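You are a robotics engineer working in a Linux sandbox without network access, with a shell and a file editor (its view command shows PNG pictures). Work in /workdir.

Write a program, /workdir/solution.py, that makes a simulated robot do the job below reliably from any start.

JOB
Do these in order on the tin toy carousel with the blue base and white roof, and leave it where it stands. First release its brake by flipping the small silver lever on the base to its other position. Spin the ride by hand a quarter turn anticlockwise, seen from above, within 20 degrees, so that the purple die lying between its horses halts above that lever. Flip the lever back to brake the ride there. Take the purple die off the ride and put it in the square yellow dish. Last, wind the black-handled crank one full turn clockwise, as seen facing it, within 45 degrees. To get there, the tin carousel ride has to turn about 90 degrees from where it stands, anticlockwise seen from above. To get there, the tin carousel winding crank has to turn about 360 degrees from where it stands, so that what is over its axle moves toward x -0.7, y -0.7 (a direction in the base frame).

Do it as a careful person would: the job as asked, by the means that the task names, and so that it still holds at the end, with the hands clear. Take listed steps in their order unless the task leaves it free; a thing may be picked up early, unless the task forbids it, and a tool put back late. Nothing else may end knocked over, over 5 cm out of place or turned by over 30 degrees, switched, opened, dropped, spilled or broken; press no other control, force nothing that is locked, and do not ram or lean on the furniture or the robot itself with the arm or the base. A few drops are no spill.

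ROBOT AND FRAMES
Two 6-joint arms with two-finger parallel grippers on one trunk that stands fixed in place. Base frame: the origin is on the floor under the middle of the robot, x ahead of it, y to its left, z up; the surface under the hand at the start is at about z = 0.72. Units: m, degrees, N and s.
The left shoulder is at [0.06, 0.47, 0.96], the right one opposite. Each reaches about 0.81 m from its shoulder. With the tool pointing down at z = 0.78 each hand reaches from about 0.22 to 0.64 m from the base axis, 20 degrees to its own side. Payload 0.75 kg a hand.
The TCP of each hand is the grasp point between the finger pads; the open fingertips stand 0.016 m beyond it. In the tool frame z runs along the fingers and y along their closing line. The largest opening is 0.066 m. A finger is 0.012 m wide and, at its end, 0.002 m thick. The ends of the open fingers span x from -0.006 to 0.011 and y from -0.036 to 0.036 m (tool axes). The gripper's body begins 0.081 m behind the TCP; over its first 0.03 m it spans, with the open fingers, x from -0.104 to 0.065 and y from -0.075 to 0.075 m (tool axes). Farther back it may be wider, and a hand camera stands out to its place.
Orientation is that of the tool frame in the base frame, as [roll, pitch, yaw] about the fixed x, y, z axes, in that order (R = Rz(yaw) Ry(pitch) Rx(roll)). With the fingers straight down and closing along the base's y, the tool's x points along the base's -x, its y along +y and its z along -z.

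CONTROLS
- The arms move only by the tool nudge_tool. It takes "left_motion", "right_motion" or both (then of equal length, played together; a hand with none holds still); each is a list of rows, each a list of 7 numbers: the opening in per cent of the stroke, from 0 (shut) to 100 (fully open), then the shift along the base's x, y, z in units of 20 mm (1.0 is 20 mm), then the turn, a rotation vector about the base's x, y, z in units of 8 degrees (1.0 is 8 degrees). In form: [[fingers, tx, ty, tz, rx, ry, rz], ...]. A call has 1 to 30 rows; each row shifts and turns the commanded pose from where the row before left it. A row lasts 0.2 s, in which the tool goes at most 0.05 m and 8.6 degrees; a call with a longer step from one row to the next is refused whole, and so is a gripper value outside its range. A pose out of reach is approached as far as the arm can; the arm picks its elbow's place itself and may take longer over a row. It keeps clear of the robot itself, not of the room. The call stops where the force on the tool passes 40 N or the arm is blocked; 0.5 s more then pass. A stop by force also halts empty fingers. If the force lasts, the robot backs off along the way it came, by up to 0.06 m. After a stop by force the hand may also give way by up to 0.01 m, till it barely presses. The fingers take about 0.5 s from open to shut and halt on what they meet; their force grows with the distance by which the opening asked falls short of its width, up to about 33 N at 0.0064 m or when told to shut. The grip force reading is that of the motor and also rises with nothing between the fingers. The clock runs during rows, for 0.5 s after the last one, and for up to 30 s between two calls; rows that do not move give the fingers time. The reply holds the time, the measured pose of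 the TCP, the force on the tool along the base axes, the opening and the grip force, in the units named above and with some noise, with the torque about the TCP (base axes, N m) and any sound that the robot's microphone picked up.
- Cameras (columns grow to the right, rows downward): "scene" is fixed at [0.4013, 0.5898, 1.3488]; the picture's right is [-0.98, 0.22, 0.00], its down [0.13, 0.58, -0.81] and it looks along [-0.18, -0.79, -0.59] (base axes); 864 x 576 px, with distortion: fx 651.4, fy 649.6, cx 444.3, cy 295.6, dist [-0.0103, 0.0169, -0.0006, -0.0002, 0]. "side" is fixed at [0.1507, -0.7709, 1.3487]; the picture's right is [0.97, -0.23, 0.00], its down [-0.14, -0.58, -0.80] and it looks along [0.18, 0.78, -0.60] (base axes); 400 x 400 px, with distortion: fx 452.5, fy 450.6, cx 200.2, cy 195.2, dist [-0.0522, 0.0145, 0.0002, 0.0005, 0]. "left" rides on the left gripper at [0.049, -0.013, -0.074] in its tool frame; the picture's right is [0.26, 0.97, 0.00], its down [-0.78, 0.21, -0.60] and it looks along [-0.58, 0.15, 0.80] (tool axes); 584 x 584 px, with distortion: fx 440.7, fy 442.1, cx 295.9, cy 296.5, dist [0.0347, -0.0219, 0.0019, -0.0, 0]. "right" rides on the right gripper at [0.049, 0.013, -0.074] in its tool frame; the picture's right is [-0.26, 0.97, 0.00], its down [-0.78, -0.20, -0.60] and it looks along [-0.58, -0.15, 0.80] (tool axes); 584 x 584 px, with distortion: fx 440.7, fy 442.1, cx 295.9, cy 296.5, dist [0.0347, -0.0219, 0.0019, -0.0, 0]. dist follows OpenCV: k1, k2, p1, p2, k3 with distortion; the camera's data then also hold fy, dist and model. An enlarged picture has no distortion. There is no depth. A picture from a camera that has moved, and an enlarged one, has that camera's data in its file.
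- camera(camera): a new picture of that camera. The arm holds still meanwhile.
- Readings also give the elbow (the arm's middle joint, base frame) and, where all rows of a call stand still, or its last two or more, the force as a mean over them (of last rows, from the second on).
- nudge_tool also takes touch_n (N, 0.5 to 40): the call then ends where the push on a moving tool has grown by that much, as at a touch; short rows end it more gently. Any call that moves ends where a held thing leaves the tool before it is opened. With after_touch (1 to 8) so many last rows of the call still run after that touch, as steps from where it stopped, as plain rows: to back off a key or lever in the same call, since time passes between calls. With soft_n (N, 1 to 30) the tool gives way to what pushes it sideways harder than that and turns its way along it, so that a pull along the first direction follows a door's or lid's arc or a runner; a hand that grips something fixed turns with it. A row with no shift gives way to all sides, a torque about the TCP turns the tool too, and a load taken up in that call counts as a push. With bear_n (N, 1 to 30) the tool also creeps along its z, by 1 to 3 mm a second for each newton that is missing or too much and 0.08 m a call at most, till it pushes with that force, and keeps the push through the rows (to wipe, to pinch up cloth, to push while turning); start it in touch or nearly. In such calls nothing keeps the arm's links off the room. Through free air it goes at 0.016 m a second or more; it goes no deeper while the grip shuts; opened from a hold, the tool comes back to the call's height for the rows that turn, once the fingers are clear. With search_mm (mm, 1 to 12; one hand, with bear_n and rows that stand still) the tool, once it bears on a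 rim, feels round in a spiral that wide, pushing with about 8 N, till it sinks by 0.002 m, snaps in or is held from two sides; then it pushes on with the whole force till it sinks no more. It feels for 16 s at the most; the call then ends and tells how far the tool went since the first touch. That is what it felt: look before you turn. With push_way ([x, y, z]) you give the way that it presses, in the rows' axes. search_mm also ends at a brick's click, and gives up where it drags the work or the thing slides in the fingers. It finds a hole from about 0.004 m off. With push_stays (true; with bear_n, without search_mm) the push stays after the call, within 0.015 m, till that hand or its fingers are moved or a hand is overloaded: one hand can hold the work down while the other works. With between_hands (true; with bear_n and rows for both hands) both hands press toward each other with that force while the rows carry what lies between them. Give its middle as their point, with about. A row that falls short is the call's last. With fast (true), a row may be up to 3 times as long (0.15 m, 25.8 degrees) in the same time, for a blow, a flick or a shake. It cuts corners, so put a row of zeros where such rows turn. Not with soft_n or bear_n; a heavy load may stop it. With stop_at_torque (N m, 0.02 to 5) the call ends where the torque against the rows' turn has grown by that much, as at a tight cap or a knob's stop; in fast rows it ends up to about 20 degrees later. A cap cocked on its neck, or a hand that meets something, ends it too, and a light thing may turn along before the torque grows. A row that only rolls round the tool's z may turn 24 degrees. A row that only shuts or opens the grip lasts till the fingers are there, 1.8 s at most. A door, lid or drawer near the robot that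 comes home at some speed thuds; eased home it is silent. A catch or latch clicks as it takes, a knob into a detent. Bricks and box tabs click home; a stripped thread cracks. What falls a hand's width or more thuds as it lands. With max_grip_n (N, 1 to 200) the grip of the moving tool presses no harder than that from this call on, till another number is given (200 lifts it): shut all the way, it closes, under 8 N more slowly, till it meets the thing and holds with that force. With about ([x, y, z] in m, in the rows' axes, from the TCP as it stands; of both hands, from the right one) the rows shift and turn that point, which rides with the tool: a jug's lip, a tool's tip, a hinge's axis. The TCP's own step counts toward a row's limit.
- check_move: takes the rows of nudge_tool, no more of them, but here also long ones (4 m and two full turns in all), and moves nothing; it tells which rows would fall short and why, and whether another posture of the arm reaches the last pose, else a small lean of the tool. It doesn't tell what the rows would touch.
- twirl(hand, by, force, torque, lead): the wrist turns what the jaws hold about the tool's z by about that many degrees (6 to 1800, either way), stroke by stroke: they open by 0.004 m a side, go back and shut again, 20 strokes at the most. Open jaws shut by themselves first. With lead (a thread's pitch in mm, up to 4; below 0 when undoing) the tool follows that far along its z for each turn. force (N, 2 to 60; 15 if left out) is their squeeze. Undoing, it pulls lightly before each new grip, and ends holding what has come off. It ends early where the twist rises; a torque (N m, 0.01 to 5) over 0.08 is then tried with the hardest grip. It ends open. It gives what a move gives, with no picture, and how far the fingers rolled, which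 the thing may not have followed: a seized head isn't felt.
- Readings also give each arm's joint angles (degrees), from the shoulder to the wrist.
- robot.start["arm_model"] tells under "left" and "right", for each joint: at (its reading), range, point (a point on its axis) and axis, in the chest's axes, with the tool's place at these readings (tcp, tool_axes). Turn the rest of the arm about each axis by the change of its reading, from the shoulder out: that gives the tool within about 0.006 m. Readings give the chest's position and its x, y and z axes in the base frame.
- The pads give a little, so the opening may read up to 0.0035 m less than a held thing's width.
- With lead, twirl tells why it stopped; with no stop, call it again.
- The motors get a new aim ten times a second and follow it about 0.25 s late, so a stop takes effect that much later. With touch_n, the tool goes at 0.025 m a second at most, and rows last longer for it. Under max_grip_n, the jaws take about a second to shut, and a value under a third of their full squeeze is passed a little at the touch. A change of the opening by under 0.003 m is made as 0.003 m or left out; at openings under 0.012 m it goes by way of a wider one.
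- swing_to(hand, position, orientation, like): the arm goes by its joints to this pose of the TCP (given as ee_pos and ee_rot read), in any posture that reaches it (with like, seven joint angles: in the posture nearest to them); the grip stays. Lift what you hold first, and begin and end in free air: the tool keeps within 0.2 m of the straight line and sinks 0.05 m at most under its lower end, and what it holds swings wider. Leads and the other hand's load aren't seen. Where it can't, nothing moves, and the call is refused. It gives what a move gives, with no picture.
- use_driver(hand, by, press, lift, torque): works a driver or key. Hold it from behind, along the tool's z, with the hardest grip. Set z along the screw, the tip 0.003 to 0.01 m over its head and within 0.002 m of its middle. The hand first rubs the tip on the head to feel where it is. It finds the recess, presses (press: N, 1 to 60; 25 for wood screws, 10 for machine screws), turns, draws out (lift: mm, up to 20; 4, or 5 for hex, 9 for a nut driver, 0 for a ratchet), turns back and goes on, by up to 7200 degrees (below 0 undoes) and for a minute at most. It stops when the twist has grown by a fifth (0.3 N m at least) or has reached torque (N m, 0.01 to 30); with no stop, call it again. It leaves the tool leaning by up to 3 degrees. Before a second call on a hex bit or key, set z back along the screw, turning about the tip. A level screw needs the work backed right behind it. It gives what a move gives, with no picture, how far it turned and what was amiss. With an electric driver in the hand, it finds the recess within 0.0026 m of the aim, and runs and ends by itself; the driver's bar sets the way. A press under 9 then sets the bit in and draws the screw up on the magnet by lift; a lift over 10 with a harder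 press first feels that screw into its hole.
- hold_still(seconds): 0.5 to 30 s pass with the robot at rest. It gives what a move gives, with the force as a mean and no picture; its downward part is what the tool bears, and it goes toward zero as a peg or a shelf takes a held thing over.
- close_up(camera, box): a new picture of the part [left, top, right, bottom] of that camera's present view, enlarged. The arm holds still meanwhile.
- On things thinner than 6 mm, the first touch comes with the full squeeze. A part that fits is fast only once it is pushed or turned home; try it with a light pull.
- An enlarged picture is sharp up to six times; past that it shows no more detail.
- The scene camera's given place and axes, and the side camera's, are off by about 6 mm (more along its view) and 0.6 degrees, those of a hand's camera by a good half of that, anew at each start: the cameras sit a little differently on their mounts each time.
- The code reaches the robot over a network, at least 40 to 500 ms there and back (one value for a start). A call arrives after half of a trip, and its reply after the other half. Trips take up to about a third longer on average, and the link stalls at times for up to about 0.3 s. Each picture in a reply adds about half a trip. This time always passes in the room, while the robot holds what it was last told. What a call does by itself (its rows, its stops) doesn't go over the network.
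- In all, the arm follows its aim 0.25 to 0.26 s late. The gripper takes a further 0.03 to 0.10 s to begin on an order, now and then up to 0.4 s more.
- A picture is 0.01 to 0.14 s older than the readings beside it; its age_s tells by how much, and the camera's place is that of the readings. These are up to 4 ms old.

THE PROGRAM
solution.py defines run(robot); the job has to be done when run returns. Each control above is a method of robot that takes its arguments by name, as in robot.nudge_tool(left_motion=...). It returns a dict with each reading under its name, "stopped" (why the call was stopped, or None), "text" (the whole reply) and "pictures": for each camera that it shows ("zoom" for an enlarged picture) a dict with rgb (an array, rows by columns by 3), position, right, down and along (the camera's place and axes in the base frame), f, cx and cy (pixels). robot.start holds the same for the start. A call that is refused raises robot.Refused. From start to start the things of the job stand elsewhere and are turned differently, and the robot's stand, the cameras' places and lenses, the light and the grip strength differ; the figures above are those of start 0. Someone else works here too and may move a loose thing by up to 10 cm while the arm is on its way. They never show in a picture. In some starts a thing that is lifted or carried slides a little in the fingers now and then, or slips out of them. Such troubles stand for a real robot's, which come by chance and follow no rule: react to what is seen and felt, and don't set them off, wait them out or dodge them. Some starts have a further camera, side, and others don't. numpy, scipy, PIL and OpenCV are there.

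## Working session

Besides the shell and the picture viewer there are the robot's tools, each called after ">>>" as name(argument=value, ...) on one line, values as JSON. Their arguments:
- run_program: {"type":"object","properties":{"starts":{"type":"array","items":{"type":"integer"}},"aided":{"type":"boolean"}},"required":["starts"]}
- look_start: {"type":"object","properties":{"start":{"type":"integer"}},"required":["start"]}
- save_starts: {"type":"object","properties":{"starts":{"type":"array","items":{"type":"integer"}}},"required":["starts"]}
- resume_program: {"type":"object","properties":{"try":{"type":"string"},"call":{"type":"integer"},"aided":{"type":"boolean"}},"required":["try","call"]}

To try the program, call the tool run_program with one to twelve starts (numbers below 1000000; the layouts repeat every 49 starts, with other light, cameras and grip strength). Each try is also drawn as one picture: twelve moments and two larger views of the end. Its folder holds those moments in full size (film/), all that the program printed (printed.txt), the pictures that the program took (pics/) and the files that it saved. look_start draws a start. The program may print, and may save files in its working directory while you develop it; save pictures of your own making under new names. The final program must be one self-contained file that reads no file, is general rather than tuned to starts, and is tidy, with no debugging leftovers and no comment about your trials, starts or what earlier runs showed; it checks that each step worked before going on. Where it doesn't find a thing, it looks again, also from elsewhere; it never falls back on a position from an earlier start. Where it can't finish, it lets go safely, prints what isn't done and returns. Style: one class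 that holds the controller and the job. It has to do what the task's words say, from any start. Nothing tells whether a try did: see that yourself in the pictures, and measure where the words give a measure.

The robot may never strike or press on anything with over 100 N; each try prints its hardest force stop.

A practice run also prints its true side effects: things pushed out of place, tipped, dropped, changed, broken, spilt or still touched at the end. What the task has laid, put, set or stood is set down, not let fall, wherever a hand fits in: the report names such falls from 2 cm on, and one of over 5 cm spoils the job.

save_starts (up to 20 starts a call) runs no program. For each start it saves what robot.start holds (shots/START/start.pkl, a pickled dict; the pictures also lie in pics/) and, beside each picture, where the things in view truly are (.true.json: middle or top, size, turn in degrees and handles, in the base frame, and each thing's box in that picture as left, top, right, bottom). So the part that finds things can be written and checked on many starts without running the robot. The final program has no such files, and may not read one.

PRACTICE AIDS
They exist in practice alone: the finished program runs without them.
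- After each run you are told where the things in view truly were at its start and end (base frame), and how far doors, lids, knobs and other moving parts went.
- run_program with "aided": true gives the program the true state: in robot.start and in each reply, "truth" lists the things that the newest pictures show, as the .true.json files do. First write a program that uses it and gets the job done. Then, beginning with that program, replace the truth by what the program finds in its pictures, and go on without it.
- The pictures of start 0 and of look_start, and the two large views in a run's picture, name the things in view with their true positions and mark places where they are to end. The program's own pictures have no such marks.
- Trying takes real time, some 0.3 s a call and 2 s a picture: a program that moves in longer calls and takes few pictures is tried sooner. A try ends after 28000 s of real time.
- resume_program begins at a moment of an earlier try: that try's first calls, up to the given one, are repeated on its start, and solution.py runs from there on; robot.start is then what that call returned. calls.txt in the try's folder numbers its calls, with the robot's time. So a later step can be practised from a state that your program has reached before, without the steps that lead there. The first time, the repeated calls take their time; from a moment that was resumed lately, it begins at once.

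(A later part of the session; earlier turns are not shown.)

```bash
cd /workdir/src; sed -n 1,260p f_job.py
```

```text
    def ready(self, arm):
        """Makes sure that the arm has had a look at the whole carousel since it was last located."""
        if not (self.located and arm.calibrated):
            self.survey(arm)

    # ------------------------------------------------------------ holding the carousel

    def steady(self, arm):
        """Presses the shut fingertips on the rim of the base: lever and crank are stiff enough to shift the toy."""
        distances, plans = self.surroundings(arm), []
        azimuths, sign = ((125, 135), -1) if arm is self.left else ((205, 215, 225), 1)
        for azimuth, aside, pitch, roll in grid(azimuths, (0, 15, 30), (35, 45), (-90, 90)):
            press = pad_pose(polar(0.122, azimuth, RIM_Z), azimuth + 180 + sign * aside, pitch, roll, 0)
            poses = [frame(polar(0.05, azimuth, 0.03)) @ press, frame(0.01 * Z) @ press, press]
            merit = min(0.02, self.hand_room(distances, poses, 0)[0]) - 0.00005 * (aside + azimuth - azimuths[0])
            plans.append(SimpleNamespace(poses=poses, opening=0.0, merit=merit))
        plan = self.choose(arm, plans)
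        self.begin(arm, plan)
        self.look(arm)
        arm.way_out = plan.poses[1::-1]
        self.glide(arm, plan.poses[1], 0.003)
        self.look(arm, strict=False)
        self.glide(arm, frame(0.002 * Z) @ plan.poses[2])
        for push in (6, 10, 14, 17, 20):
            if not self.follow(arm, [plan.poses[2]], [-push * Z]):
                raise Unfinished("the press on the rim was stopped")
            if np.linalg.norm(self.reply[f"{arm.hand}_force"]) > 27:
                break
        if np.linalg.norm((self.tool(arm) - plan.poses[2])[:3, 3]) > 0.008:
            raise Unfinished("the fingertips have missed the rim")

    # ------------------------------------------------------------ the lever

    @staticmethod
    def lever_plan(goal, heading, pitch):
        """A finger's pad lifts the lever from below; the back of the shut fingers presses it down.

        The hand is twisted till the pad lies level along the lever, so that it meets the lever's very end.
        The pad slides outward as it lifts, since its friction would otherwise hold that end back.
        """
        lifts = goal > 0
        opening, aside, end = (0.04, 0.02, (-0.0275, -0.005)) if lifts else (0.0, 0.007, (-0.025, 0))
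        roll = -90 - np.degrees(np.arctan(np.sin(np.radians(pitch)) / np.tan(np.radians(heading))))

        def pose(angle, gap=0.0, back=0.0, slid=0.0):
            point = apply(lever_frame(angle), (*end, -np.sign(goal) * (0.0025 + gap))) + lifts * (0.005 - slid) * X
            return pad_pose(point, heading, pitch, roll, 0.012) @ frame((0, aside, -back))

        poses = [frame(0.04 * Z) @ pose(-goal, 0.006, 0.08), pose(-goal, 0.006, 0.035), pose(-goal, 0.006),
                 pose(goal, slid=0.008)]
        return SimpleNamespace(opening=opening, pose=pose, poses=poses)

    def flip_lever(self, goal):
        """Pushes the lever harder and harder until it snaps over."""
        arm, way = self.right, np.sign(goal)
        distances, plans = self.surroundings(arm, LEVER), []
        for heading, pitch in grid(range(35, 70, 5), range(23, 42, 3)):
            plan = self.lever_plan(goal, heading, pitch)
            body, tips = self.hand_room(distances, plan.poses, plan.opening)
            slant = -plan.poses[2][:3, 2] @ lever_frame(-LEVER_SWING)[:3, 2]
            plan.merit = min(body, 0.016) + min(tips, 0.008) - 0.025 * slant
            plan.name = (heading, pitch, body, tips)  # DEV
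            plans.append(plan)
        plan = self.choose(arm, plans)
        self.begin(arm, plan)
        self.look(arm)
        arm.way_out = plan.poses[1::-1]
        self.glide(arm, plan.poses[1], 0.003)
        self.look(arm, strict=False)
        self.glide(arm, plan.poses[2], spacing=0.006)
        for push in range(2, 32, 2):
            angle = np.degrees(np.arcsin(np.clip((self.tool(arm) - plan.pose(0))[2, 3] / 0.025, -1, 1)))
            if angle * way > 15 or "click" in self.reply.get("heard", ""):
                break
            angle = np.clip(angle + 10 * way, -20, 20)
            normal = way * lever_frame(min(angle * way, 0) * way)[:3, 2]
            self.follow(arm, [plan.pose(angle, slid=min(0.008, 0.001 * push))], [push * normal])
        self.lever = goal
        arm.way_out = [plan.pose(goal, 0.007, 0, 0.008), plan.pose(goal, 0.007, 0.04, 0.008), plan.poses[0]]
        self.back_out(arm)
        self.doubt(0.003, 1.5)

    def set_lever(self, goal):
        """Tells whether the lever is seen at that angle afterwards."""
        for arm in (self.left, self.right) if goal > 0 else (self.right,):
            self.ready(arm)
        if self.lever != goal:
            if goal > 0:
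                self.steady(self.left)
            self.flip_lever(goal)
            self.back_out(self.left)
            self.survey(self.right)
        return self.lever == goal

    # ------------------------------------------------------------ the ride

    def drag_roof(self, degrees):
        """Turns the ride with the shut fingertips resting on its roof."""
        arm, radius, height = self.right, 0.095, 0.268
        middle = azimuth_of(apply(inverse(self.toy()), arm.points[1]))
        start, distances, plans = middle - degrees / 2, self.surroundings(arm), []
        for aside, pitch, roll in grid((-25, 0, 25), (25, 40, 55), (0, -90, 90, 180)):
            def pose(angle, lift=0.0, axes=(middle + 180 + aside, pitch, roll)):
                return pad_pose(polar(radius, start + angle, height + lift), *axes, 0)

            poses = [pose(0, 0.045), pose(0), pose(degrees / 2), pose(degrees), pose(degrees, 0.045)]
            merit = min(0.03, self.hand_room(distances, poses, 0)[0]) - 0.0001 * abs(pitch - 40)
            plans.append(SimpleNamespace(pose=pose, poses=poses, opening=0.0, merit=merit))
            plans[-1].name = (aside, pitch, roll)  # DEV
        plan = self.choose(arm, plans)
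        self.begin(arm, plan)
        arm.way_out = [plan.poses[0]]
        self.glide(arm, plan.pose(0, 0.015), 0.004)
        self.follow(arm, [plan.pose(0, lift) for lift in (0.01, 0.005, 0, -0.004)], np.outer((0, 0, -1, -2), Z))
        tip = pad_point(self.tool(arm), 0)
        first, turned, lift = azimuth_of(tip), 0.0, tip[2] - height - 0.001
        self.doubt(0.001, 0.5, 0.05 * abs(degrees) + 2)
        for _ in range(8):
            angles = turned + np.linspace(0.25, 1, 4) * np.clip(degrees - turned, -22, 22)
            arm.way_out = [plan.pose(angles[-1], 0.045)]
            going = self.follow(arm, [plan.pose(angle, lift) for angle in angles], [-4 * Z] * 4)
            turned = wrapped(azimuth_of(pad_point(self.tool(arm), 0)) - first)
            if not going or (degrees - turned) * np.sign(degrees) < 2.5:
                break
        self.state[self.RIDE] += turned
        arm.way_out = [frame(0.045 * Z) @ self.tool(arm)]
        self.back_out(arm)

    def turn_ride(self):
        """Tells whether the ride is seen to stand a quarter turn on. It is never turned against its brake."""
        for slack in (5, 5, 6, 8):
            self.ready(self.right)
            if abs(self.ride_goal - self.ride) > slack and self.set_lever(-self.braked):
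                self.drag_roof(np.clip(self.ride_goal - self.ride, -100, 100))
                self.survey(self.right)
        return abs(self.ride_goal - self.ride) < 10

    def keep_ride(self):
        """Tells whether the ride is still seen braked at its goal; sets it right first if it has slipped."""
        self.survey(self.right)
        if abs(self.ride_goal - self.ride) > 16 and not self.turn_ride():
            return False
        return self.set_lever(self.braked)

    # ------------------------------------------------------------ finding the die and the dish

    @staticmethod
    def on_deck(point):
        return np.hypot(*point[:2]) < RIM_R

    def on_table(self, point):
        x, y, _ = apply(inverse(self.table) @ self.toy(), point)
        return np.hypot(*point[:2]) > DRUM_R and -0.3 < x < 0.2 and -0.7 < y < 0.5

    def in_dish(self, point):
        return self.dish is not None and np.abs(apply(inverse(self.dish), point)[:2]).max() < DISH_SIDE / 2

    def table_points(self, offsets):
        """Points on the table, given by their offsets from the carousel along the base's axes."""
        return [apply(inverse(self.toy()) @ self.table, (x, y, 0)) * (1, 1, 0) for x, y in offsets]

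    def spot_die(self, view, near=None):
        """The die on the ride, in the dish or on the table; with near, only within a few centimetres of that pose.

        In the dish's yellow light only its top looks purple.
        """
        span = np.linspace(-0.008, 0.008, 9)
        for colour, height, place, screens in (("purple", DECK_Z, self.on_deck, []),
                                               ("not yellow", DISH_FLOOR, self.in_dish, []),
                                               ("purple", 0, self.on_table, SCREEN)):
            def allowed(point, place=place):
                return place(point) and (near is None or np.linalg.norm(point - near[:3, 3]) < 0.04)

            die = spot(view, colour, DIE_CORNERS, height + DIE_SIDE / 2, allowed, screens)
            if die is not None:
                if colour == "purple" or colour_at(view, "purple", apply(die, grid(span, span, span[-1:]))).sum() > 4:
                    return die
        return None

    def spot_dish(self, view):
        dish = spot(view, "yellow", DISH_CORNERS, 0, self.on_table, SCREEN, 0.4)
        return dish if dish is not None and self.shows_dish(view, dish) else None

    def shows_dish(self, view, dish):
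        """Tells whether the picture is yellow just where a dish at that pose would be."""
        span = np.linspace(-0.12, 0.12, 40)
        points = apply(dish, grid(span, span, [0]))
        held = [(None, 1.6 * DIE_CORNERS + pad_point(self.tool(arm), 0.005))
                for arm in self.arms.values() if self.holds_die(arm)]
        points = points[in_sight(view, points, SCREEN + held)]
        covered = ~in_sight(view, points, [(None, apply(dish, DISH_CORNERS))])
        yellow = colour_at(view, "yellow", points) > 0.5
        view.overlap = ((covered & yellow).sum(), (covered | yellow).sum())  # DEV
        return (covered & yellow).sum() > 0.75 * max(80, (covered | yellow).sum())

    def table_views(self, hints):
        """Pictures of the table by the hands' cameras: at the poses that are hinted at, then all around."""
        around = (-0.08, -0.34), (-0.2, -0.1), (0.08, -0.27), (-0.15, -0.48), (-0.2, 0.12), (0, 0.28)
        for place in [hint[:3, 3] * (1, 1, 0) for hint in hints if hint is not None] + self.table_points(around):
            arm = self.right if apply(self.toy(), place)[1] < 0.1 else self.left
            marks = place + grid((-0.08, 0, 0.08), (-0.08, 0, 0.08), [0])
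            self.park(arm.other)
            if self.face(arm, place, 0.32, range(90, 271, 30), (55, 70), marks):
                yield self.take_view(arm.hand)

    def find_dish(self):
        """The fixed cameras only give hints, since the carousel may hide much of the dish from them."""
        hints = [self.spot_dish(self.take_view(camera)) for camera in self.fixed_cameras[::-1]]
        for view in self.table_views(hints + [self.dish]):
            dish = self.spot_dish(view)
            if dish is not None:
                self.dish = dish
                return
        raise Unfinished("the dish isn't to be seen")

    def find_die(self):
        """Looks for the die where it was last known to be, then on the ride, then all over the table."""
        def views():
            if self.die is not None and not self.on_deck(self.die[:3, 3]):
                yield from islice(self.table_views([self.die]), 1)
            yield self.survey(self.right)
            yield from self.table_views([self.spot_die(self.take_view(camera)) for camera in self.fixed_cameras])
            yield self.survey(self.left)

        for view in views():
            die = self.spot_die(view)
            if die is not None:
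                finer, dish = self.spot_die(self.close_up(view, die[:3, 3], 0.035), die), self.spot_dish(view)
                self.die, self.dish = die if finer is None else finer, self.dish if dish is None else dish
                return
        raise Unfinished("the die isn't to be seen")

    # ------------------------------------------------------------ moving the die

    @staticmethod
    def holds_die(arm):
        return arm.opening == 0 and 0.011 < arm.width < 0.028

    def die_plan(self, heading, pitch, overlap, play):
        """On the ride the hand slopes down, then goes in level between two horses; elsewhere it goes along its fingers.

        The fingers clear the die by the play, and their tips pass its nearer side corner by the overlap.
        """
        centre, slant = self.die[:3, 3], np.radians(abs(wrapped(heading - azimuth_of(self.die[:3, 0]), 90)))
        opening = np.ptp(apply(self.die, DIE_CORNERS) @ polar(1, heading + 90)) + 2 * play
        depth = overlap - DIE_SIDE / 2 * (np.cos(slant) - np.sin(slant))
        level = max(0.016, 0.075 - np.hypot(*centre[:2]))

        def pose(back, lift=0.0):
            grasp = pad_pose(self.die[:3, 3] + lift * Z, heading, pitch, 0, depth)
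            if self.on_deck(centre):
                return frame(polar(-back, heading, 0.004 + 0.08 * back + max(0, back - level))) @ grasp
            return frame(0.002 * Z) @ grasp @ frame(-back * Z)

        poses = [pose(back) for back in (level + 0.06, level + 0.03, level, 0.01, 0)] + [pose(0.006, 0.004)]
        return SimpleNamespace(opening=opening, pose=pose, poses=poses, level=level, depth=depth, slant=slant)

    def pick_plans(self, arm):
        centre, distances, plans = self.die[:3, 3], self.surroundings(arm), []
        if self.on_deck(centre):
```

```bash
cd /workdir/src; sed -n 260,501p f_job.py; cat x_debug.py
```

```text
        if self.on_deck(centre):
            gap = azimuth_of(centre) - wrapped(azimuth_of(centre) - self.ride, 90)
            choices = [(heading, pitch, *grasp) for heading, pitch in grid(gap + 180 + np.arange(-39, 40, 3), (19, 23))
                       for grasp in ((0.004, 0.002), (0.005, 0.003), (0.008, 0.0035), (0.012, 0.0045))]
        else:
            choices = grid(azimuth_of(self.die[:3, 0]) + np.arange(0, 360, 15), (50, 65, 80), [0.013], [0.009])
        for heading, pitch, overlap, play in choices:
            plan = self.die_plan(heading, pitch, overlap, play)
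            body, tips = self.hand_room(distances, plan.poses, plan.opening)
            risk = np.exp(-np.array([0.6 * body, tips, play - 0.001]) / 0.002).sum()
            plan.merit = 0.15 * overlap - 0.002 * plan.slant - 0.006 * risk
            plan.name = (wrapped(heading), pitch, overlap * 1e3, play * 1e3, body * 1e3, tips * 1e3)  # DEV
            if min(body, tips) > -0.006:
                plans.append(plan)
        return plans

    def pick_die(self):
        """Takes the die with the hand that gets at it best, and returns that arm. The right one is nearer the dish."""
        for arm in self.arms.values():
            self.park(arm)
        plans, options = self.pick_plans(self.right), []
        for arm, bonus in ((self.right, 0.006), (self.left, 0)):
            plan = self.choose(arm, plans)
            if plan:
                options.append((plan.score + bonus, arm, plan))
        if not options:
            raise Unfinished("no hand gets at the die")
        _, arm, plan = max(options, key=lambda option: option[0])
        self.ready(arm)
        self.begin(arm, plan)
        self.near_die(arm, plan)
        self.grip(arm, 0)
        arm.depth, arm.way_out = plan.depth, [plan.pose(back, 0.004) for back in (plan.level, plan.level + 0.06)]
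        if self.holds_die(arm):
            self.glide(arm, frame(0.004 * Z) @ self.tool(arm), corrections=1, shortfall=0.02)
        else:
            self.grip(arm, plan.opening)
        self.back_out(arm)
        self.doubt(0.002, 1, 3)
        if not self.holds_die(arm):
            raise Unfinished("the die isn't in the fingers")
        return arm

    def near_die(self, arm, plan):
        """Leads the fingers around the die, aiming anew at each stop. The horses may halt the last stretch early."""
        planned = self.die
        arm.way_out = [plan.poses[0]]
        for stop, (back, tolerance) in enumerate(((max(plan.level, 0.04), 0.003), (0.016, 0.0015), (0, 0.002))):
            self.doubt(ride=1.5)
            view = self.look(arm, strict=stop == 0) if self.on_deck(planned[:3, 3]) else self.take_view(arm.hand)
            die = self.spot_die(view, self.die)
            self.die = self.die if die is None else die
            if np.linalg.norm((self.die - planned)[:3, 3]) > 0.015 or (die is None and stop == 0):
                raise Unfinished("the die isn't where it was")
            if back > 0:
                self.glide(arm, plan.pose(back), tolerance, 0.006)
                arm.way_out = [plan.pose(plan.level), plan.poses[0]]
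            else:
                self.glide(arm, plan.pose(0), tolerance, 0.004, corrections=1, shortfall=0.01)

    def carry(self, arm, points):
        """Takes the die to just above one of the points and returns the plan to set it down; None if out of reach.

        It goes low around the carousel and far from the table's front edge if it can, in case the die slips out.
        """
        start, distances, plans = self.tool(arm), self.surroundings(arm), []
        for point in points:
            for heading, pitch in grid(range(-180, 180, 20), (45, 55, 70, 85)):
                pose = pad_pose(point + (0, 0, DIE_SIDE * 0.9), heading, pitch, 0, arm.depth)
                poses = [frame(0.06 * Z) @ pose, pose]
                body = self.hand_room(distances, poses, 0.035)[0]
                if body > 0.006 and postures(arm, self.toy() @ pose):
                    merit = min(body, 0.025) + 0.1 * point[0] - 0.004 * np.linalg.norm(step_between(start, pose)[3:])
                    plans.append(SimpleNamespace(poses=poses, opening=0, merit=merit))
                    plans[-1].name = (heading, pitch, body)  # DEV
        for plan in sorted(plans, key=lambda plan: -plan.merit)[:30]:
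            for berth, haste in grid((0.175, 0.2, 0.225), (2, 1)):
                poses = around(start, plan.poses[0], berth, haste)
                if self.can_follow(arm, poses):
                    self.note('carry', *plan.name, berth * 100, haste)  # DEV
                    if not self.follow(arm, poses):
                        raise Unfinished(f"the {arm.hand} hand was stopped")
                    return plan
        plan = self.choose(arm, plans)
        if plan:
            self.begin(arm, plan)
        return plan

    def set_down(self, arm, plan):
        """Lowers the die from the plan's first pose and lets go of it."""
        arm.way_out = [plan.poses[0]]
        self.follow(arm, straight(self.tool(arm), frame(0.008 * Z) @ plan.poses[1]))
        self.follow(arm, straight(self.tool(arm), plan.poses[1], 0.004))
        self.die = frame(pad_point(self.tool(arm), arm.depth))
        self.grip(arm, min(arm.width + 0.016, 0.04))
        self.back_out(arm)

    def lay_aside(self, arm):
        """Lays the die on the table next to the carousel's front, where both hands reach it."""
        points = self.table_points(((-0.14, -0.18), (-0.17, -0.14), (-0.2, -0.09), (-0.21, 0.06)))
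        plan = self.carry(arm, np.compress(self.dish_distance(points) > 0.03, points, 0))
        if plan is None:
            raise Unfinished("there is no place to lay the die")
        self.set_down(arm, plan)

    def deliver_die(self, arm):
        """Sets the die down in the dish, or for the other hand to take if the dish is out of reach."""
        for _ in range(4):
            plan = self.carry(arm, [apply(self.dish, DISH_FLOOR * Z)])
            if plan is None:
                return self.lay_aside(arm)
            if not self.holds_die(arm):
                self.die = frame(pad_point(self.tool(arm), 0) * (1, 1, 0))
                raise Unfinished("the die has slipped out")
            if self.shows_dish(self.take_view(arm.hand), self.dish):
                return self.set_down(arm, plan)
            self.find_dish()
        raise Unfinished("the dish isn't under the hand")

    def move_die(self):
        """Tells whether the die is seen to lie in the dish."""
        for arm in self.arms.values():
            if self.holds_die(arm):
                self.deliver_die(arm)
        if self.dish is None:
            self.find_dish()
        for _ in range(3):
            self.find_die()
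            if self.in_dish(self.die[:3, 3]):
                return True
            self.deliver_die(self.pick_die())
        return False

    # ------------------------------------------------------------ the crank

    def plan_stroke(self, arm, rest):
        """A part of the turn. The handle doesn't spin on its crank, so the hand turns with it about the axle."""
        distances, plans, start, opening = self.surroundings(arm, CRANK), [], self.crank, 0.032
        for sweep, lean, pitch in grid(np.unique(np.minimum((30, 45, 60), rest)), range(-65, 16, 10), (50, 60, 70)):
            grasp = pad_pose((0.173, 0, -CRANK_THROW), 180, pitch, 0, 0.01)
            grasp[:3, :3] = turn(X, start - lean)[:3, :3] @ grasp[:3, :3]

            def pose(angle, back=0.0, grasp=grasp):
                return crank_frame(angle) @ grasp @ frame(-back * Z)

            end = start + sweep
            poses = [pose(start, 0.06), pose(start), pose((start + end) / 2), pose(end), pose(end, 0.04)]
            body, tips = self.hand_room(distances, poses, opening)
            merit = min(body, 0.015) + 2 * min(tips, 0.003) + 0.0001 * sweep
            plans.append(SimpleNamespace(pose=pose, poses=poses, opening=opening, merit=merit, sweep=sweep))
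            plans[-1].name = (sweep, lean, pitch, body, tips)  # DEV
        return self.choose(arm, plans)

    def stroke(self, arm, plan):
        """Grips the handle and leads it on. Where it lags behind, the next stroke pushes harder."""
        self.begin(arm, plan)
        arm.way_out = [plan.poses[0]]
        self.glide(arm, plan.pose(self.crank, 0.035), 0.004)
        self.look(arm, strict=False)
        self.glide(arm, plan.pose(self.crank), 0.003, 0.006)
        try:
            self.grip(arm, 0)
            if not 0.015 < arm.width < 0.025:
                raise Unfinished("the handle isn't in the fingers")
            grasp = inverse(crank_frame(self.crank)) @ self.tool(arm)
            cranks = [crank_frame(self.crank + angle) for angle in np.linspace(0, plan.sweep, 9)[1:]]
            done = self.follow(arm, [crank @ grasp for crank in cranks],
                               [-self.crank_push * crank[:3, 1] for crank in cranks])
            handles = (pad_point(pose, 0.01) * (0, 1, 1) for pose in (grasp, inverse(cranks[-1]) @ self.tool(arm)))
            lag = np.degrees(signed_angle(*handles, X))
            self.state[self.CRANK] += plan.sweep - lag
            self.crank_push = min(20, self.crank_push + 4 * (lag > 10))
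            self.note('crank', lag)  # DEV
            if not done:
                raise Unfinished("the stroke was stopped")
        finally:
            self.doubt(0.001, 0.5, 0.3, 6)
            self.grip(arm, plan.opening)
            arm.way_out = [self.tool(arm) @ frame(-0.045 * Z)]
        self.back_out(arm)

    def wind_crank(self):
        """Tells whether the crank is seen to stand one turn on."""
        for arm in (self.right, self.left):
            self.ready(arm)
        if self.crank_goal - self.crank > 20:
            self.steady(self.right)
            for _ in range(14):
                if self.crank_goal - self.crank > 12:
                    self.stroke(self.left, self.plan_stroke(self.left, self.crank_goal - self.crank))
            self.back_out(self.right)
            self.survey(self.left)
        return abs(self.crank_goal - self.crank) <= 20

    # ------------------------------------------------------------ the job

    def inspect(self):
        """Notes how the carousel stands before anything is done."""
        self.survey(self.left)
        self.survey(self.right)
        self.table = frame(self.toy()[:3, 3])
        self.braked, self.ride_goal, self.crank_goal = self.lever, self.ride + 90, self.crank + 360
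        return True

    def run(self):
        steps = [("finding the carousel", self.inspect),
                 ("releasing the brake", lambda: self.set_lever(-self.braked)),
                 ("turning the ride", self.turn_ride),
                 ("braking the ride", lambda: self.set_lever(self.braked)),
                 ("putting the die in the dish", self.move_die),
                 ("checking the ride", self.keep_ride),
                 ("winding the crank", self.wind_crank),
                 ("checking the ride again", self.keep_ride)]
        while steps and self.setbacks < 6:
            name, step = steps[0]
            try:
                self.note('step', name)  # DEV
                if not step():
                    raise Unfinished("it hasn't come out right")
                steps, self.setbacks = steps[1:], 0
            except (Unfinished, self.robot.Refused) as problem:
                print(f"Setback in {name}: {problem}")
                self.setbacks += 1
                self.recover()
        self.finish()
        print("Not done: " + ", ".join(name for name, _ in steps) if steps else "The job is done.")

    def recover(self):
        for arm in self.arms.values():
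            self.back_out(arm)
            arm.calibrated = False
        self.doubt(0.005, 2)

    def finish(self):
        """Lays down what is still held and takes both hands clear."""
        for arm in self.arms.values():
            for action in ([self.lay_aside] if self.holds_die(arm) else []) + [self.park]:
                try:
                    action(arm)
                except (Unfinished, self.robot.Refused) as problem:
                    print(f"While clearing away: {problem}")
    def note(self, *words): pass  # DEV

# ================================================================ debug
import pickle,time,traceback
np.set_printoptions(precision=4,suppress=True,linewidth=170)
RESUME=None
LOG=open('trace.txt','w')
def say(*a): print(*a,file=LOG,flush=True)
def draw(view,solids,im=None):
    if im is None: im=view.rgb[:,:,::-1].copy()
    sol=placed(inverse(view.pose),[(c or 'x',v) for c,v in solids])
    for e in outlines(view,sol,3):
        for u in e.pixels.round().astype(int): im[u[1],u[0]]=(0,255,0) if e.colour!='x' else (255,255,0)
    return im
class Spy:
    def __init__(s,robot):
        s.r=robot; s.start=robot.start if RESUME is None else pickle.load(open('/workdir/shots/%d/start.pkl'%RESUME,'rb')); s.Refused=robot.Refused; s.tr={}; s.n=0; s.log=[]; s.keep(robot.start)
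    def keep(s,r):
        for t in r.get('truth',[]): s.tr[t['name']]=t
    def __getattr__(s,k):
        def call(**kw):
            try: r=getattr(s.r,k)(**kw)
            except s.Refused as e: say('   REFUSED',k,str(e)[:300]); raise
            s.n+=1; s.keep(r)
            s.log.append((k,kw,{a:b for a,b in r.items() if a!='pictures'}))
            if r.get('stopped'): say('   STOPPED',s.n,r['stopped'][:110])
            if r.get('heard'): say('   HEARD',s.n,r['heard'])
            return r
        return call
    def truth(s):
        try: return '| T lev %.0f ride %.1f crank %.0f c %s y %.0f'%(s.tr['tin carousel brake lever']['now'],s.tr['tin carousel ride']['now'],s.tr['tin carousel winding crank']['now'],s.tr['tin carousel ride']['centre'][:2],s.tr['tin carousel']['yaw']+135)
        except KeyError: return ''
class Dev(CarouselJob):
    def __init__(s,robot):
        s.views={}; s.last_view=None
        super().__init__(Spy(robot))
    def take_view(s,camera):
        v=super().take_view(camera); s.last_view=v; v.n=s.robot.n; s.views[v.n]=(camera,v.pose,v.covers,s.lever,s.ride,s.crank,dict(s.robot.tr),s.toy()); s.snap(v); return v
    def look(s,arm,**k):
        before=s.tool(arm)
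        try: return super().look(arm,**k)
        finally:
            w=s.last_view; d=step_between(before,s.tool(arm)); s.views[w.n]=(arm.hand,w.pose,w.covers,s.lever,s.ride,s.crank,dict(s.robot.tr),s.toy())
            say(' look',s.robot.n,arm.hand[0],'m %.2f h %d'%(w.result.match,w.result.hits),'jump',(d[:3]*1e3).round(1),'%.1f'%np.degrees(np.linalg.norm(d[3:])),'ride %.1f crank %.0f yaw %.1f'%(s.ride,s.crank,s.state[3]),s.robot.truth())
            s.snap(w)
    def read_lever(s,v):
        try: super().read_lever(v)
        finally: say('  parts lever',s.lever,np.round(v.lever_scores,2),'ride %.2f/%.2f'%(v.ride_scores.max(),np.median(v.ride_scores)),np.round(v.quarter_scores,1))
    def read_crank(s,v):
        try: super().read_crank(v)
        finally: say('  parts Crank %.2f/%.2f'%(v.crank_scores.max(),np.median(v.crank_scores)),'ride %.2f/%.2f'%(v.ride_scores.max(),np.median(v.ride_scores)),np.round(v.quarter_scores,1))
    def spot_die(s,v,near=None):
        d=super().spot_die(v,near); t=s.robot.tr.get('game die')
        if d is None: say('  die none',v.n)
        else:
            say('  die',v.n,(d[:3,3]*1e3).round(1),'yaw %.0f sc %.2f'%(azimuth_of(d[:3,0])%90,v.score),'' if t is None else 'T %s yaw %.0f'%((apply(inverse(s.truetoy()),t['centre'])*1e3).round(0),(t['yaw']-s.state[3])%90)); s.snap(v,placed(d,DIE))
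        return d
    def spot_dish(s,v):
        d=super().spot_dish(v); t=s.robot.tr.get('finished badge dish')
        if d is None: say('  dish none',v.n)
        else: say('  dish',v.n,(d[:3,3]*1e3).round(1),'' if t is None else 'T %s'%(apply(inverse(s.truetoy()),t['centre'])*1e3).round(0)); s.snap(v,placed(d,DISH))
        return d
    def close_up(s,view,*a):
        v=super().close_up(view,*a); s.last_view=v; v.n=s.robot.n; s.views[v.n]=(view.camera,v.pose,v.covers,s.lever,s.ride,s.crank,dict(s.robot.tr),s.toy()); s.snap(v); return v
    def truetoy(s):
        try: return frame((*s.robot.tr['tin carousel ride']['centre'][:2],TABLE_Z))@turn(Z,s.robot.tr['tin carousel']['yaw']+135)
        except KeyError: return s.toy()
    def shows_dish(s,v,d):
        r=super().shows_dish(v,d); say('  overlap',v.n,r,'%d/%d'%v.overlap); s.snap(v,placed(d,DISH)); return r
    def choose(s,arm,plans):
        t=time.process_time(); p=super().choose(arm,plans)
        say('  plan',arm.hand[0],len(plans),'%.1fs'%(time.process_time()-t),None if p is None else '%s merit %.1f score %.1f q %s'%(np.array(getattr(p,'name',())),p.merit*1e3,p.score*1e3,np.degrees(p.joints).round()))
        return p
    def glide(s,arm,pose,*a,**k):
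        n=s.robot.n
        try: super().glide(arm,pose,*a,**k)
        finally: say('  glide',n,s.robot.n,arm.hand[0],'err',(step_between(pose,s.tool(arm))[:3]*1e3).round(1),s.forces(arm),s.robot.truth())
    def follow(s,arm,poses,pushes=None):
        r=super().follow(arm,poses,pushes)
        if pushes is not None: say('  push',s.robot.n,arm.hand[0],'%.0f'%np.linalg.norm(pushes[-1]),'err',(step_between(poses[-1],s.tool(arm))[:3]*1e3).round(0),s.forces(arm),s.robot.truth())
        return r
    def grip(s,arm,*a,**k):
        super().grip(arm,*a,**k); say('  grip',s.robot.n,arm.hand[0],s.forces(arm))
    def forces(s,arm): return 'F %s w %.1f g %.0f'%(np.round(s.reply[arm.hand+'_force']),arm.width*1e3,s.reply[arm.hand+'_grip_force'])
    def note(s,*w):
        if w[0]=='step': say('STEP',s.robot.n,w[1])
        else: say('     ',w[0],'%.0f'%s.crank,np.round(w[1:],1),'hold',np.round(s.reply['right_force']))
    def recover(s):
        say('SETBACK',s.robot.n,traceback.format_exc().strip().split('\n')[-1]); super().recover()
        if s.robot.n>420: s.setbacks=9
    def snap(s,w,extra=()):
        w.extra=getattr(w,'extra',[])+list(extra)
        im=draw(w,s.solids()+w.extra)
        cv2.putText(im,'%d'%w.n,(5,25),0,0.8,(0,255,255),2); cv2.imwrite('v%03d.jpg'%w.n,im)
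def resume(j):
    j.read(j.robot.r.start)
    for a in j.arms.values(): a.command=a.joints; a.opening=a.width
    j.robot.camera(camera='scene'); j.robot.camera(camera='side')
    t=j.robot.tr; j.state[:2]=t['tin carousel ride']['centre'][:2]; j.state[j.RIDE]=t['tin carousel ride']['now']; j.doubt(0.003,1); j.located=True
    j.braked,j.ride_goal,j.crank_goal=-25,90,360; j.table=frame(j.toy()[:3,3])
def run(robot):
    j=Dev(robot)
    try: exp(j)
    finally: pickle.dump(j.robot.log,open('log.pkl','wb')); pickle.dump(j.views,open('views.pkl','wb')); print('cpu %.0f'%time.process_time())
```

```bash
cd /workdir/src; sed -n 128,235p d_ctrl.py; cat ../dev/tr.sh; cat ../dev/vv.py; cat ../dev/core.py; ls ../runs | tail -12
```

```text
        """Moves the tool along a straight line and corrects what is left of the way."""
        for poses in [straight(self.tool(arm), pose, spacing)] + [[pose]] * corrections:
            if not self.follow(arm, poses):
                raise Unfinished(f"the {arm.hand} hand was stopped")
            error = step_between(self.tool(arm), pose)
            distance = np.linalg.norm(error[:3])
            if distance < tolerance and np.linalg.norm(error[3:]) < 0.01 + 5 * tolerance:
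                return
        if distance > tolerance + shortfall:
            raise Unfinished(f"the {arm.hand} hand is held back")

    def swing(self, arm, joints, longest=1.2):
        """Goes by the joints to true joint positions; in shorter swings where the robot refuses a long one."""
        start = self.true_joints(arm)
        lead = np.where(joints > start, arm.leads[1], arm.leads[0])
        arm.parked = False
        for stop in np.linspace(start, joints, int(np.abs(joints - start).max() / longest) + 2)[1:]:
            command = stop - self.state[arm.offsets] + lead
            pose = forward(arm, command)
            try:
                self.read(self.robot.swing_to(
                    hand=arm.hand, position=pose[:3, 3].tolist(), like=np.insert(np.degrees(command), 2, 0).tolist(),
                    orientation=Rotation.from_matrix(pose[:3, :3]).as_euler("xyz", degrees=True).tolist()))
            except self.robot.Refused:
                if longest < 0.3:
                    raise
                self.swing(arm, stop, longest / 2.5)
                continue
            if self.reply["stopped"] or np.abs(command - arm.joints)[:3].max() > 0.12:
                arm.command, arm.other.command = arm.joints, arm.other.joints
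                raise Unfinished(f"the {arm.hand} arm was stopped on its way")
            arm.command = command

    # ------------------------------------------------------------ planning

    def surroundings(self, arm, touched=None):
        """A function that gives the distances of points from all that this arm must keep clear of."""
        toy, other = self.toy(), arm.other
        controls = [(lever_frame(self.lever), LEVER), (crank_frame(self.crank), CRANK)]
        hand = cKDTree(apply(self.tool(other), np.r_[HAND_BODY, finger_points(other.opening)]))
        links = cKDTree(apply(inverse(toy), link_points(other, self.true_joints(other))))

        def distances(points):
            return np.min([points[:, 2], box_distance(apply(toy, points), *ROBOT_STAND),
                           box_distance(points, *FAR_SIDE), body_distance(points), horse_distance(points, self.ride),
                           *(shape_distance(points, pose, shape) for pose, shape in controls if shape is not touched),
                           self.dish_distance(points), hand.query(points, distance_upper_bound=0.1)[0] - 0.025,
                           links.query(points, distance_upper_bound=0.15)[0] - 0.06], 0)

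        return distances

    def dish_distance(self, points):
        """Distances from the wall of the dish, once that has been found."""
        if self.dish is None:
            return np.ones(len(points))
        local = apply(inverse(self.dish), points)
        section = np.c_[np.abs(local[:, :2]).max(1), local[:, 2]]
        return box_distance(section, (DISH_SIDE / 2 - 0.006, -1), (DISH_SIDE / 2, DISH_HEIGHT))

    @staticmethod
    def hand_room(distances, poses, opening):
        """The least distances of the hand's body and of its fingers from the surroundings."""
        return [distances(np.concatenate([apply(pose, points) for pose in poses])).min()
                for points in (HAND_BODY, finger_points(opening))]

    def link_room(self, arm, distances, joints):
        return distances(apply(inverse(self.toy()), link_points(arm, joints))).min() - LINK_R

    def travel(self, arm, goal):
        """Swings to true joint positions, by way of up to two others where the direct way isn't clear."""
        start, distances = self.true_joints(arm), self.surroundings(arm)

        def room(joints):
            pose = inverse(self.toy()) @ forward(arm, joints)
            return min(self.link_room(arm, distances, joints), *self.hand_room(distances, [pose], arm.opening))

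        def clear(first, second, wanted):
            return all(room(joints) >= min([wanted] + [gap - 0.003 + wanted * np.abs(joints - end).max() for end, gap in ends])
                       for joints in np.linspace(first, second, int(np.abs(second - first).max() / 0.08) + 3)[1:-1])

        def detour(share, size):
            joints = start + (goal - start) * share
            tool, points, axes = chain(arm, joints)
            outward = polar(1, azimuth_of((tool - self.toy())[:3, 3]))
            sizes = self.random.uniform(0, size, 3) * np.r_[1, self.random.integers(0, 2, 2)]
            shift = sizes @ [Z, -tool[:3, 2], outward] + self.random.normal(0, size / 10, 3)
            slopes = np.cross(axes[:3], tool[:3, 3] - points[:3]).T
            return joints + np.r_[np.linalg.lstsq(slopes, shift, rcond=None)[0].clip(-0.8, 0.8), 0, 0, 0]

        ends = [(joints, room(joints)) for joints in (start, goal)]
        routes = [(), (0.5,), (0,), (1,), (0.1, 0.9), (0, 1)] * 60
        for attempt, shares in enumerate(routes):
            stops = [detour(share, min(0.25, 0.06 + 0.004 * attempt)) for share in shares] + [goal]
            inside = all((arm.limits[:, 0] < stop).all() and (stop < arm.limits[:, 1]).all() for stop in stops)
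            wanted = np.interp(attempt, (30, 300), (0.04, 0.015))
            if inside and all(clear(first, second, wanted) for first, second in zip([start] + stops, stops)):
                for stop in stops:
                    self.swing(arm, stop)
                return
        raise Unfinished(f"there is no clear way for the {arm.hand} arm")

    def choose(self, arm, plans):
        """The best of some plans that the arm can carry out, with the joints at its first pose, or None.

        A plan has a list of tool poses and a merit, in metres of clearance. Stretched or straight joints
        and long swings count against it; after setbacks chance has a say, so that other plans get tried.
        """
        best, distances = None, self.surroundings(arm)
#!/bin/bash
# tr.sh RUN START [from-step] [to-step]
f=$(printf "/workdir/runs/%03d_start%s/trace.txt" $1 $2)
if [ -n "$3" ]; then sed -n "/STEP.*$3/,/STEP.*${4:-zzzz}/p" $f; else cat $f; fi | sed -E 's/ +/ /g; s/\. / /g; s/\.\]/]/g; s/\[ /[/g; s/-0 /0 /g' | cut -c1-150
from lib import *
import sys,os
d=glob.glob(f'/workdir/runs/{int(sys.argv[1]):03d}_{os.environ.get("S","") and "start"+os.environ["S"] or "*"}')[0]
fs=sorted(glob.glob(d+'/**/v[0-9]*.jpg',recursive=True))
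if len(sys.argv)>4: fs=[f for f in fs if int(f.split('/v')[-1][:3]) in map(int,sys.argv[4:])]
w=int(sys.argv[3]); ims=[cv2.imread(f) for f in fs]
ims=[cv2.resize(i,(w,w*i.shape[0]//i.shape[1]),interpolation=cv2.INTER_AREA) for i in ims]
cv2.imwrite('/workdir/dev/o.png',mont(ims,int(sys.argv[2])))
import sys,pickle,numpy as np
src=''.join(open('/workdir/src/'+f).read() for f in sys.argv_files) if hasattr(sys,'argv_files') else ''.join(open('/workdir/src/'+f).read() for f in ('a_geometry.py','b_vision.py','c_kin.py','d_ctrl.py','f_job.py'))
exec(compile(src,'core','exec'))
np.set_printoptions(precision=4,suppress=True,linewidth=190)
import lib
def job(s,place=True):
    j=CarouselJob(SimpleNamespace(start=lib.load_start(s)))
    if place: j.state[:2]=lib.truth(s)['tin carousel ride']['centre'][:2]
    return j
import glob
def views(run,start):
    d='/workdir/runs/%03d_start%d'%(run,start)
    V=pickle.load(open(d+'/views.pkl','rb')); fs=[f for f in sorted(glob.glob(d+'/pics/*.png'),key=lambda f:int(f.split('/')[-1].split('_')[0])) if '/000_' not in f]
    assert len(fs)==len(V),(len(fs),len(V))
    return dict(zip(sorted(V),zip(fs,[V[n] for n in sorted(V)])))
def getview(item):
    f,(cam,pose,covers,lever,ride,crank,tr,toy)=item
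    v=make_view(lib.load_pic(f)); v.pose,v.covers,v.solids,v.tr,v.toy,v.cam=pose,covers,carousel(lever,ride,crank),tr,toy,cam
    return v
030_start121
030_start123
030_start126
030_start129
031_start152
031_start164
031_start166
031_start167
031_start173
031_start180
031_start182
031_start184
```

```bash
cd /workdir/dev; ./tr.sh 31 184 | sed -n 1,75p | cut -c1-190
```

```text
STEP 0 finding the carousel
 grip 4 l F [10 -3 8] w 65.9 g 0
 plan l 30 0.0s [] merit 85.0 score 83.3 q [86 6 127 -67 65 21]
 look 7 l m 0.96 h 284 jump [-5 -17.9 2.8] 1.7 ride 0.1 crank -1 yaw -0.7 | T lev 0 ride -0.0 crank 0 c [0.52, 0.05] y 0
 parts Crank 0.75/0.00 ride 0.77/0.46 [12.3 -3 -3 0 ]
 look 8 l m 0.97 h 285 jump [-0.2 -0.4 -0.1] 0.1 ride 0.2 crank -1 yaw -0.7 | T lev 0 ride -0.0 crank 0 c [0.52, 0.05] y 0
 grip 11 r F [8 3 5] w 65.9 g 0
 plan r 30 0.0s [] merit 93.1 score 91.2 q [92 35 94 -78 79 -16]
 look 14 r m 0.92 h 277 jump [-8 11 -0.8] 2.6 ride 0.3 crank -1 yaw -0.8 | T lev 0 ride -0.0 crank 0 c [0.52, 0.05] y 0
 parts lever -25 [1 0.81] ride 0.68/0.47 [7.8 -1.5 -3 0 ]
 look 15 r m 0.92 h 275 jump [-0.5 1 -0.3] 0.2 ride 0.3 crank -1 yaw -0.8 | T lev 0 ride -0.0 crank 0 c [0.52, 0.05] y 0
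STEP 15 releasing the brake
 plan l 24 0.0s [] merit 20.0 score 17.7 q [27 15 132 -53 -30 -59]
 grip 16 l F [1 1 -8] w 0.0 g 26
 look 19 l m 0.98 h 120 jump [-0.7 -1.3 -3.2] 0.7 ride 0.4 crank -1 yaw -0.6 | T lev 0 ride -0.0 crank 0 c [0.52, 0.05] y 0
 glide 19 20 l err [2.1 -1.3 -1.4] F [-10 7 5] w 0.0 g 26 | T lev 0 ride -0.0 crank 0 c [0.52, 0.05] y 0
 look 21 l m 0.88 h 88 jump [-0.4 0.4 -0.1] 0.1 ride 0.4 crank -1 yaw -0.6 | T lev 0 ride -0.0 crank 0 c [0.52, 0.05] y 0
 glide 21 22 l err [0.1 0.4 1.1] F [4 -1 4] w 0.0 g 26 | T lev 0 ride -0.0 crank 0 c [0.52, 0.05] y 0
 push 23 l 6 err [0 1 1] F [-4 3 17] w 0.0 g 26 | T lev 0 ride 0.0 crank 0 c [0.52, 0.05] y 0
 push 24 l 10 err [0 1 1] F [0 0 19] w 0.0 g 26 | T lev 0 ride 0.0 crank 0 c [0.52, 0.05] y 0
 push 25 l 14 err [0 1 1] F [5 -1 23] w 0.0 g 26 | T lev 0 ride 0.0 crank 0 c [0.52, 0.05] y 0
 push 26 l 17 err [0 1 1] F [2 -2 24] w 0.0 g 25 | T lev 0 ride 0.0 crank 0 c [0.52, 0.05] y 0
 push 27 l 20 err [0 1 1] F [4 -5 28] w 0.0 g 25 | T lev 0 ride 0.0 crank 0 c [0.52, 0.05] y 0
 plan r 49 0.0s [50 29 0.0191 0.0059] merit 5.0 score 2.6 q [64 30 115 -151 28 -131]
 grip 28 r F [0 -14 5] w 40.0 g 0
 look 33 r m 0.80 h 226 jump [-3.3 -4.5 -3.2] 1.1 ride 0.4 crank -1 yaw -0.4 | T lev 0 ride 0.0 crank 0 c [0.52, 0.05] y 0
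 glide 33 34 r err [-0.1 0.1 -2.4] F [-5 -10 7] w 40.0 g 0 | T lev 0 ride 0.0 crank 0 c [0.52, 0.05] y 0
 look 35 r m 0.61 h 126 jump [0.1 -0.4 -0.7] 0.1 ride 0.4 crank -1 yaw -0.4 | T lev 0 ride 0.0 crank 0 c [0.52, 0.05] y 0
 glide 35 36 r err [-0.2 -1.2 -1.3] F [-8 -12 6] w 40.0 g 0 | T lev 0 ride 0.0 crank 0 c [0.52, 0.05] y 0
 push 37 r 2 err [0 -1 -3] F [7 11 -12] w 40.0 g 0 | T lev 0 ride 0.0 crank 0 c [0.52, 0.05] y 0
 push 38 r 4 err [2 0 -2] F [10 12 -14] w 40.3 g 1 | T lev 0 ride 0.0 crank 0 c [0.52, 0.05] y 0
 push 39 r 6 err [4 -1 -3] F [11 13 -18] w 40.6 g 2 | T lev 2 ride 0.0 crank 0 c [0.52, 0.05] y 0
 push 40 r 8 err [5 -1 -2] F [10 11 -21] w 41.0 g 3 | T lev 6 ride 0.0 crank 0 c [0.52, 0.05] y 0
 push 41 r 10 err [6 -1 -4] F [10 12 -22] w 41.0 g 4 | T lev 7 ride 0.0 crank 0 c [0.52, 0.05] y 0
 push 42 r 12 err [6 -1 -4] F [6 6 -26] w 40.6 g 3 | T lev 7 ride 0.0 crank 0 c [0.52, 0.05] y 0
 push 43 r 14 err [6 0 -4] F [9 10 -30] w 41.3 g 4 | T lev 7 ride 0.0 crank 0 c [0.52, 0.05] y 0
 push 44 r 16 err [6 0 -3] F [7 6 -30] w 41.0 g 3 | T lev 12 ride 0.0 crank 0 c [0.52, 0.05] y 0
 push 45 r 18 err [5 1 -3] F [8 11 -36] w 40.6 g 2 | T lev 15 ride 0.0 crank 0 c [0.52, 0.05] y 0
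 STOPPED 46 stopped in row 3 (right hand): the force on the tool passed its limit at 40 N (the readings are from after the
 push 46 r 20 err [6 2 -3] F [-1 0 -1] w 40.0 g 0 | T lev 20 ride 0.0 crank 0 c [0.52, 0.05] y 0
 STOPPED 47 stopped in row 5 (right hand): the force on the tool passed its limit at 40 N (the readings are from after the
 HEARD 47 click
 push 47 r 22 err [7 8 3] F [1 1 -1] w 40.6 g 3 | T lev 50 ride 0.0 crank 0 c [0.52, 0.05] y 0
 grip 55 r F [3 9 -10] w 65.9 g 0
 plan r 30 0.0s [] merit 93.0 score 91.0 q [92 35 94 -78 79 -16]
 look 59 r m 0.91 h 291 jump [0.8 -0.8 0.2] 0.2 ride 0.4 crank -1 yaw -0.6 | T lev 50 ride -0.0 crank 0 c [0.52, 0.05] y 0
 parts lever 25 [0.04 0.99] ride 0.65/0.43 [8.2 -2.3 -3 0 ]
 look 60 r m 0.91 h 291 jump [0 0.3 -0.3] 0.0 ride 0.4 crank -2 yaw -0.6 | T lev 50 ride -0.0 crank 0 c [0.52, 0.05] y 0
STEP 60 turning the ride
 plan r 36 0.0s [-25 40 0] merit 30.0 score 28.4 q [64 29 65 -40 51 -123]
 grip 61 r F [0 -15 4] w 0.0 g 23
 glide 63 67 r err [-1.1 0.5 -1.2] F [10 22 2] w 0.0 g 23 | T lev 50 ride -0.0 crank 0 c [0.52, 0.05] y 0
 push 68 r 2 err [-1 1 5] F [-2 -3 6] w 0.0 g 23 | T lev 50 ride -1.1 crank 0 c [0.52, 0.05] y 0
 push 69 r 4 err [-2 -2 -1] F [6 16 6] w 0.0 g 23 | T lev 50 ride 21.5 crank 0 c [0.52, 0.05] y 0
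 push 70 r 4 err [-3 -4 -2] F [8 14 4] w 0.0 g 23 | T lev 50 ride 43.8 crank 0 c [0.52, 0.05] y 0
 push 71 r 4 err [0 -5 -1] F [-7 -8 5] w 0.0 g 23 | T lev 50 ride 66.7 crank 0 c [0.52, 0.05] y 0
 push 72 r 4 err [1 -6 -1] F [-10 -15 1] w 0.0 g 23 | T lev 50 ride 88.2 crank 0 c [0.52, 0.05] y 0
 grip 74 r F [-3 -2 -2] w 65.9 g 0
 plan r 30 0.0s [] merit 93.0 score 91.0 q [92 35 94 -78 79 -16]
 look 79 r m 0.92 h 302 jump [0.1 0.2 0.4] 0.1 ride 87.8 crank -2 yaw -0.6 | T lev 50 ride 87.5 crank 0 c [0.52, 0.05] y 0
 parts lever 25 [0.02 1 ] ride 0.64/0.42 [9.1 0 -5 -1.9]
 look 80 r m 0.92 h 302 jump [0.1 0.2 0.1] 0.0 ride 87.7 crank -2 yaw -0.5 | T lev 50 ride 87.5 crank 0 c [0.52, 0.05] y 0
STEP 80 braking the ride
 plan r 49 0.0s [60 26 0.014 0.0093] merit 7.4 score 5.0 q [58 26 118 -3 -28 78]
 grip 81 r F [-1 -11 3] w 0.0 g 26
 look 86 r m 0.88 h 157 jump [0.5 0 -1.4] 0.2 ride 87.6 crank -2 yaw -0.6 | T lev 50 ride 87.5 crank 0 c [0.52, 0.05] y 0
 glide 86 88 r err [-1.1 0.4 1.6] F [-8 -10 5] w 0.0 g 26 | T lev 50 ride 87.5 crank 0 c [0.52, 0.05] y 0
 look 89 r m 0.74 h 112 jump [0.4 -0.1 -0.2] 0.0 ride 87.6 crank -2 yaw -0.7 | T lev 50 ride 87.5 crank 0 c [0.52, 0.05] y 0
 glide 89 90 r err [0.8 -0.9 -0.1] F [-8 -12 6] w 0.0 g 25 | T lev 50 ride 87.5 crank 0 c [0.52, 0.05] y 0
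 push 91 r 2 err [3 -1 0] F [-6 -12 12] w 0.0 g 26 | T lev 40 ride 87.5 crank 0 c [0.52, 0.051] y 0
 HEARD 92 click
 push 92 r 4 err [-4 -5 -11] F [1 2 5] w 0.0 g 26 | T lev 0 ride 87.5 crank 0 c [0.52, 0.051] y 0
 grip 96 r F [2 2 2] w 65.9 g 0
 plan r 30 0.0s [] merit 93.0 score 90.6 q [92 35 94 -78 79 -16]
 look 101 r m 0.93 h 302 jump [-0.6 0.5 0.1] 0.1 ride 87.6 crank -2 yaw -0.7 | T lev 0 ride 87.5 crank 0 c [0.52, 0.051] y 0
```

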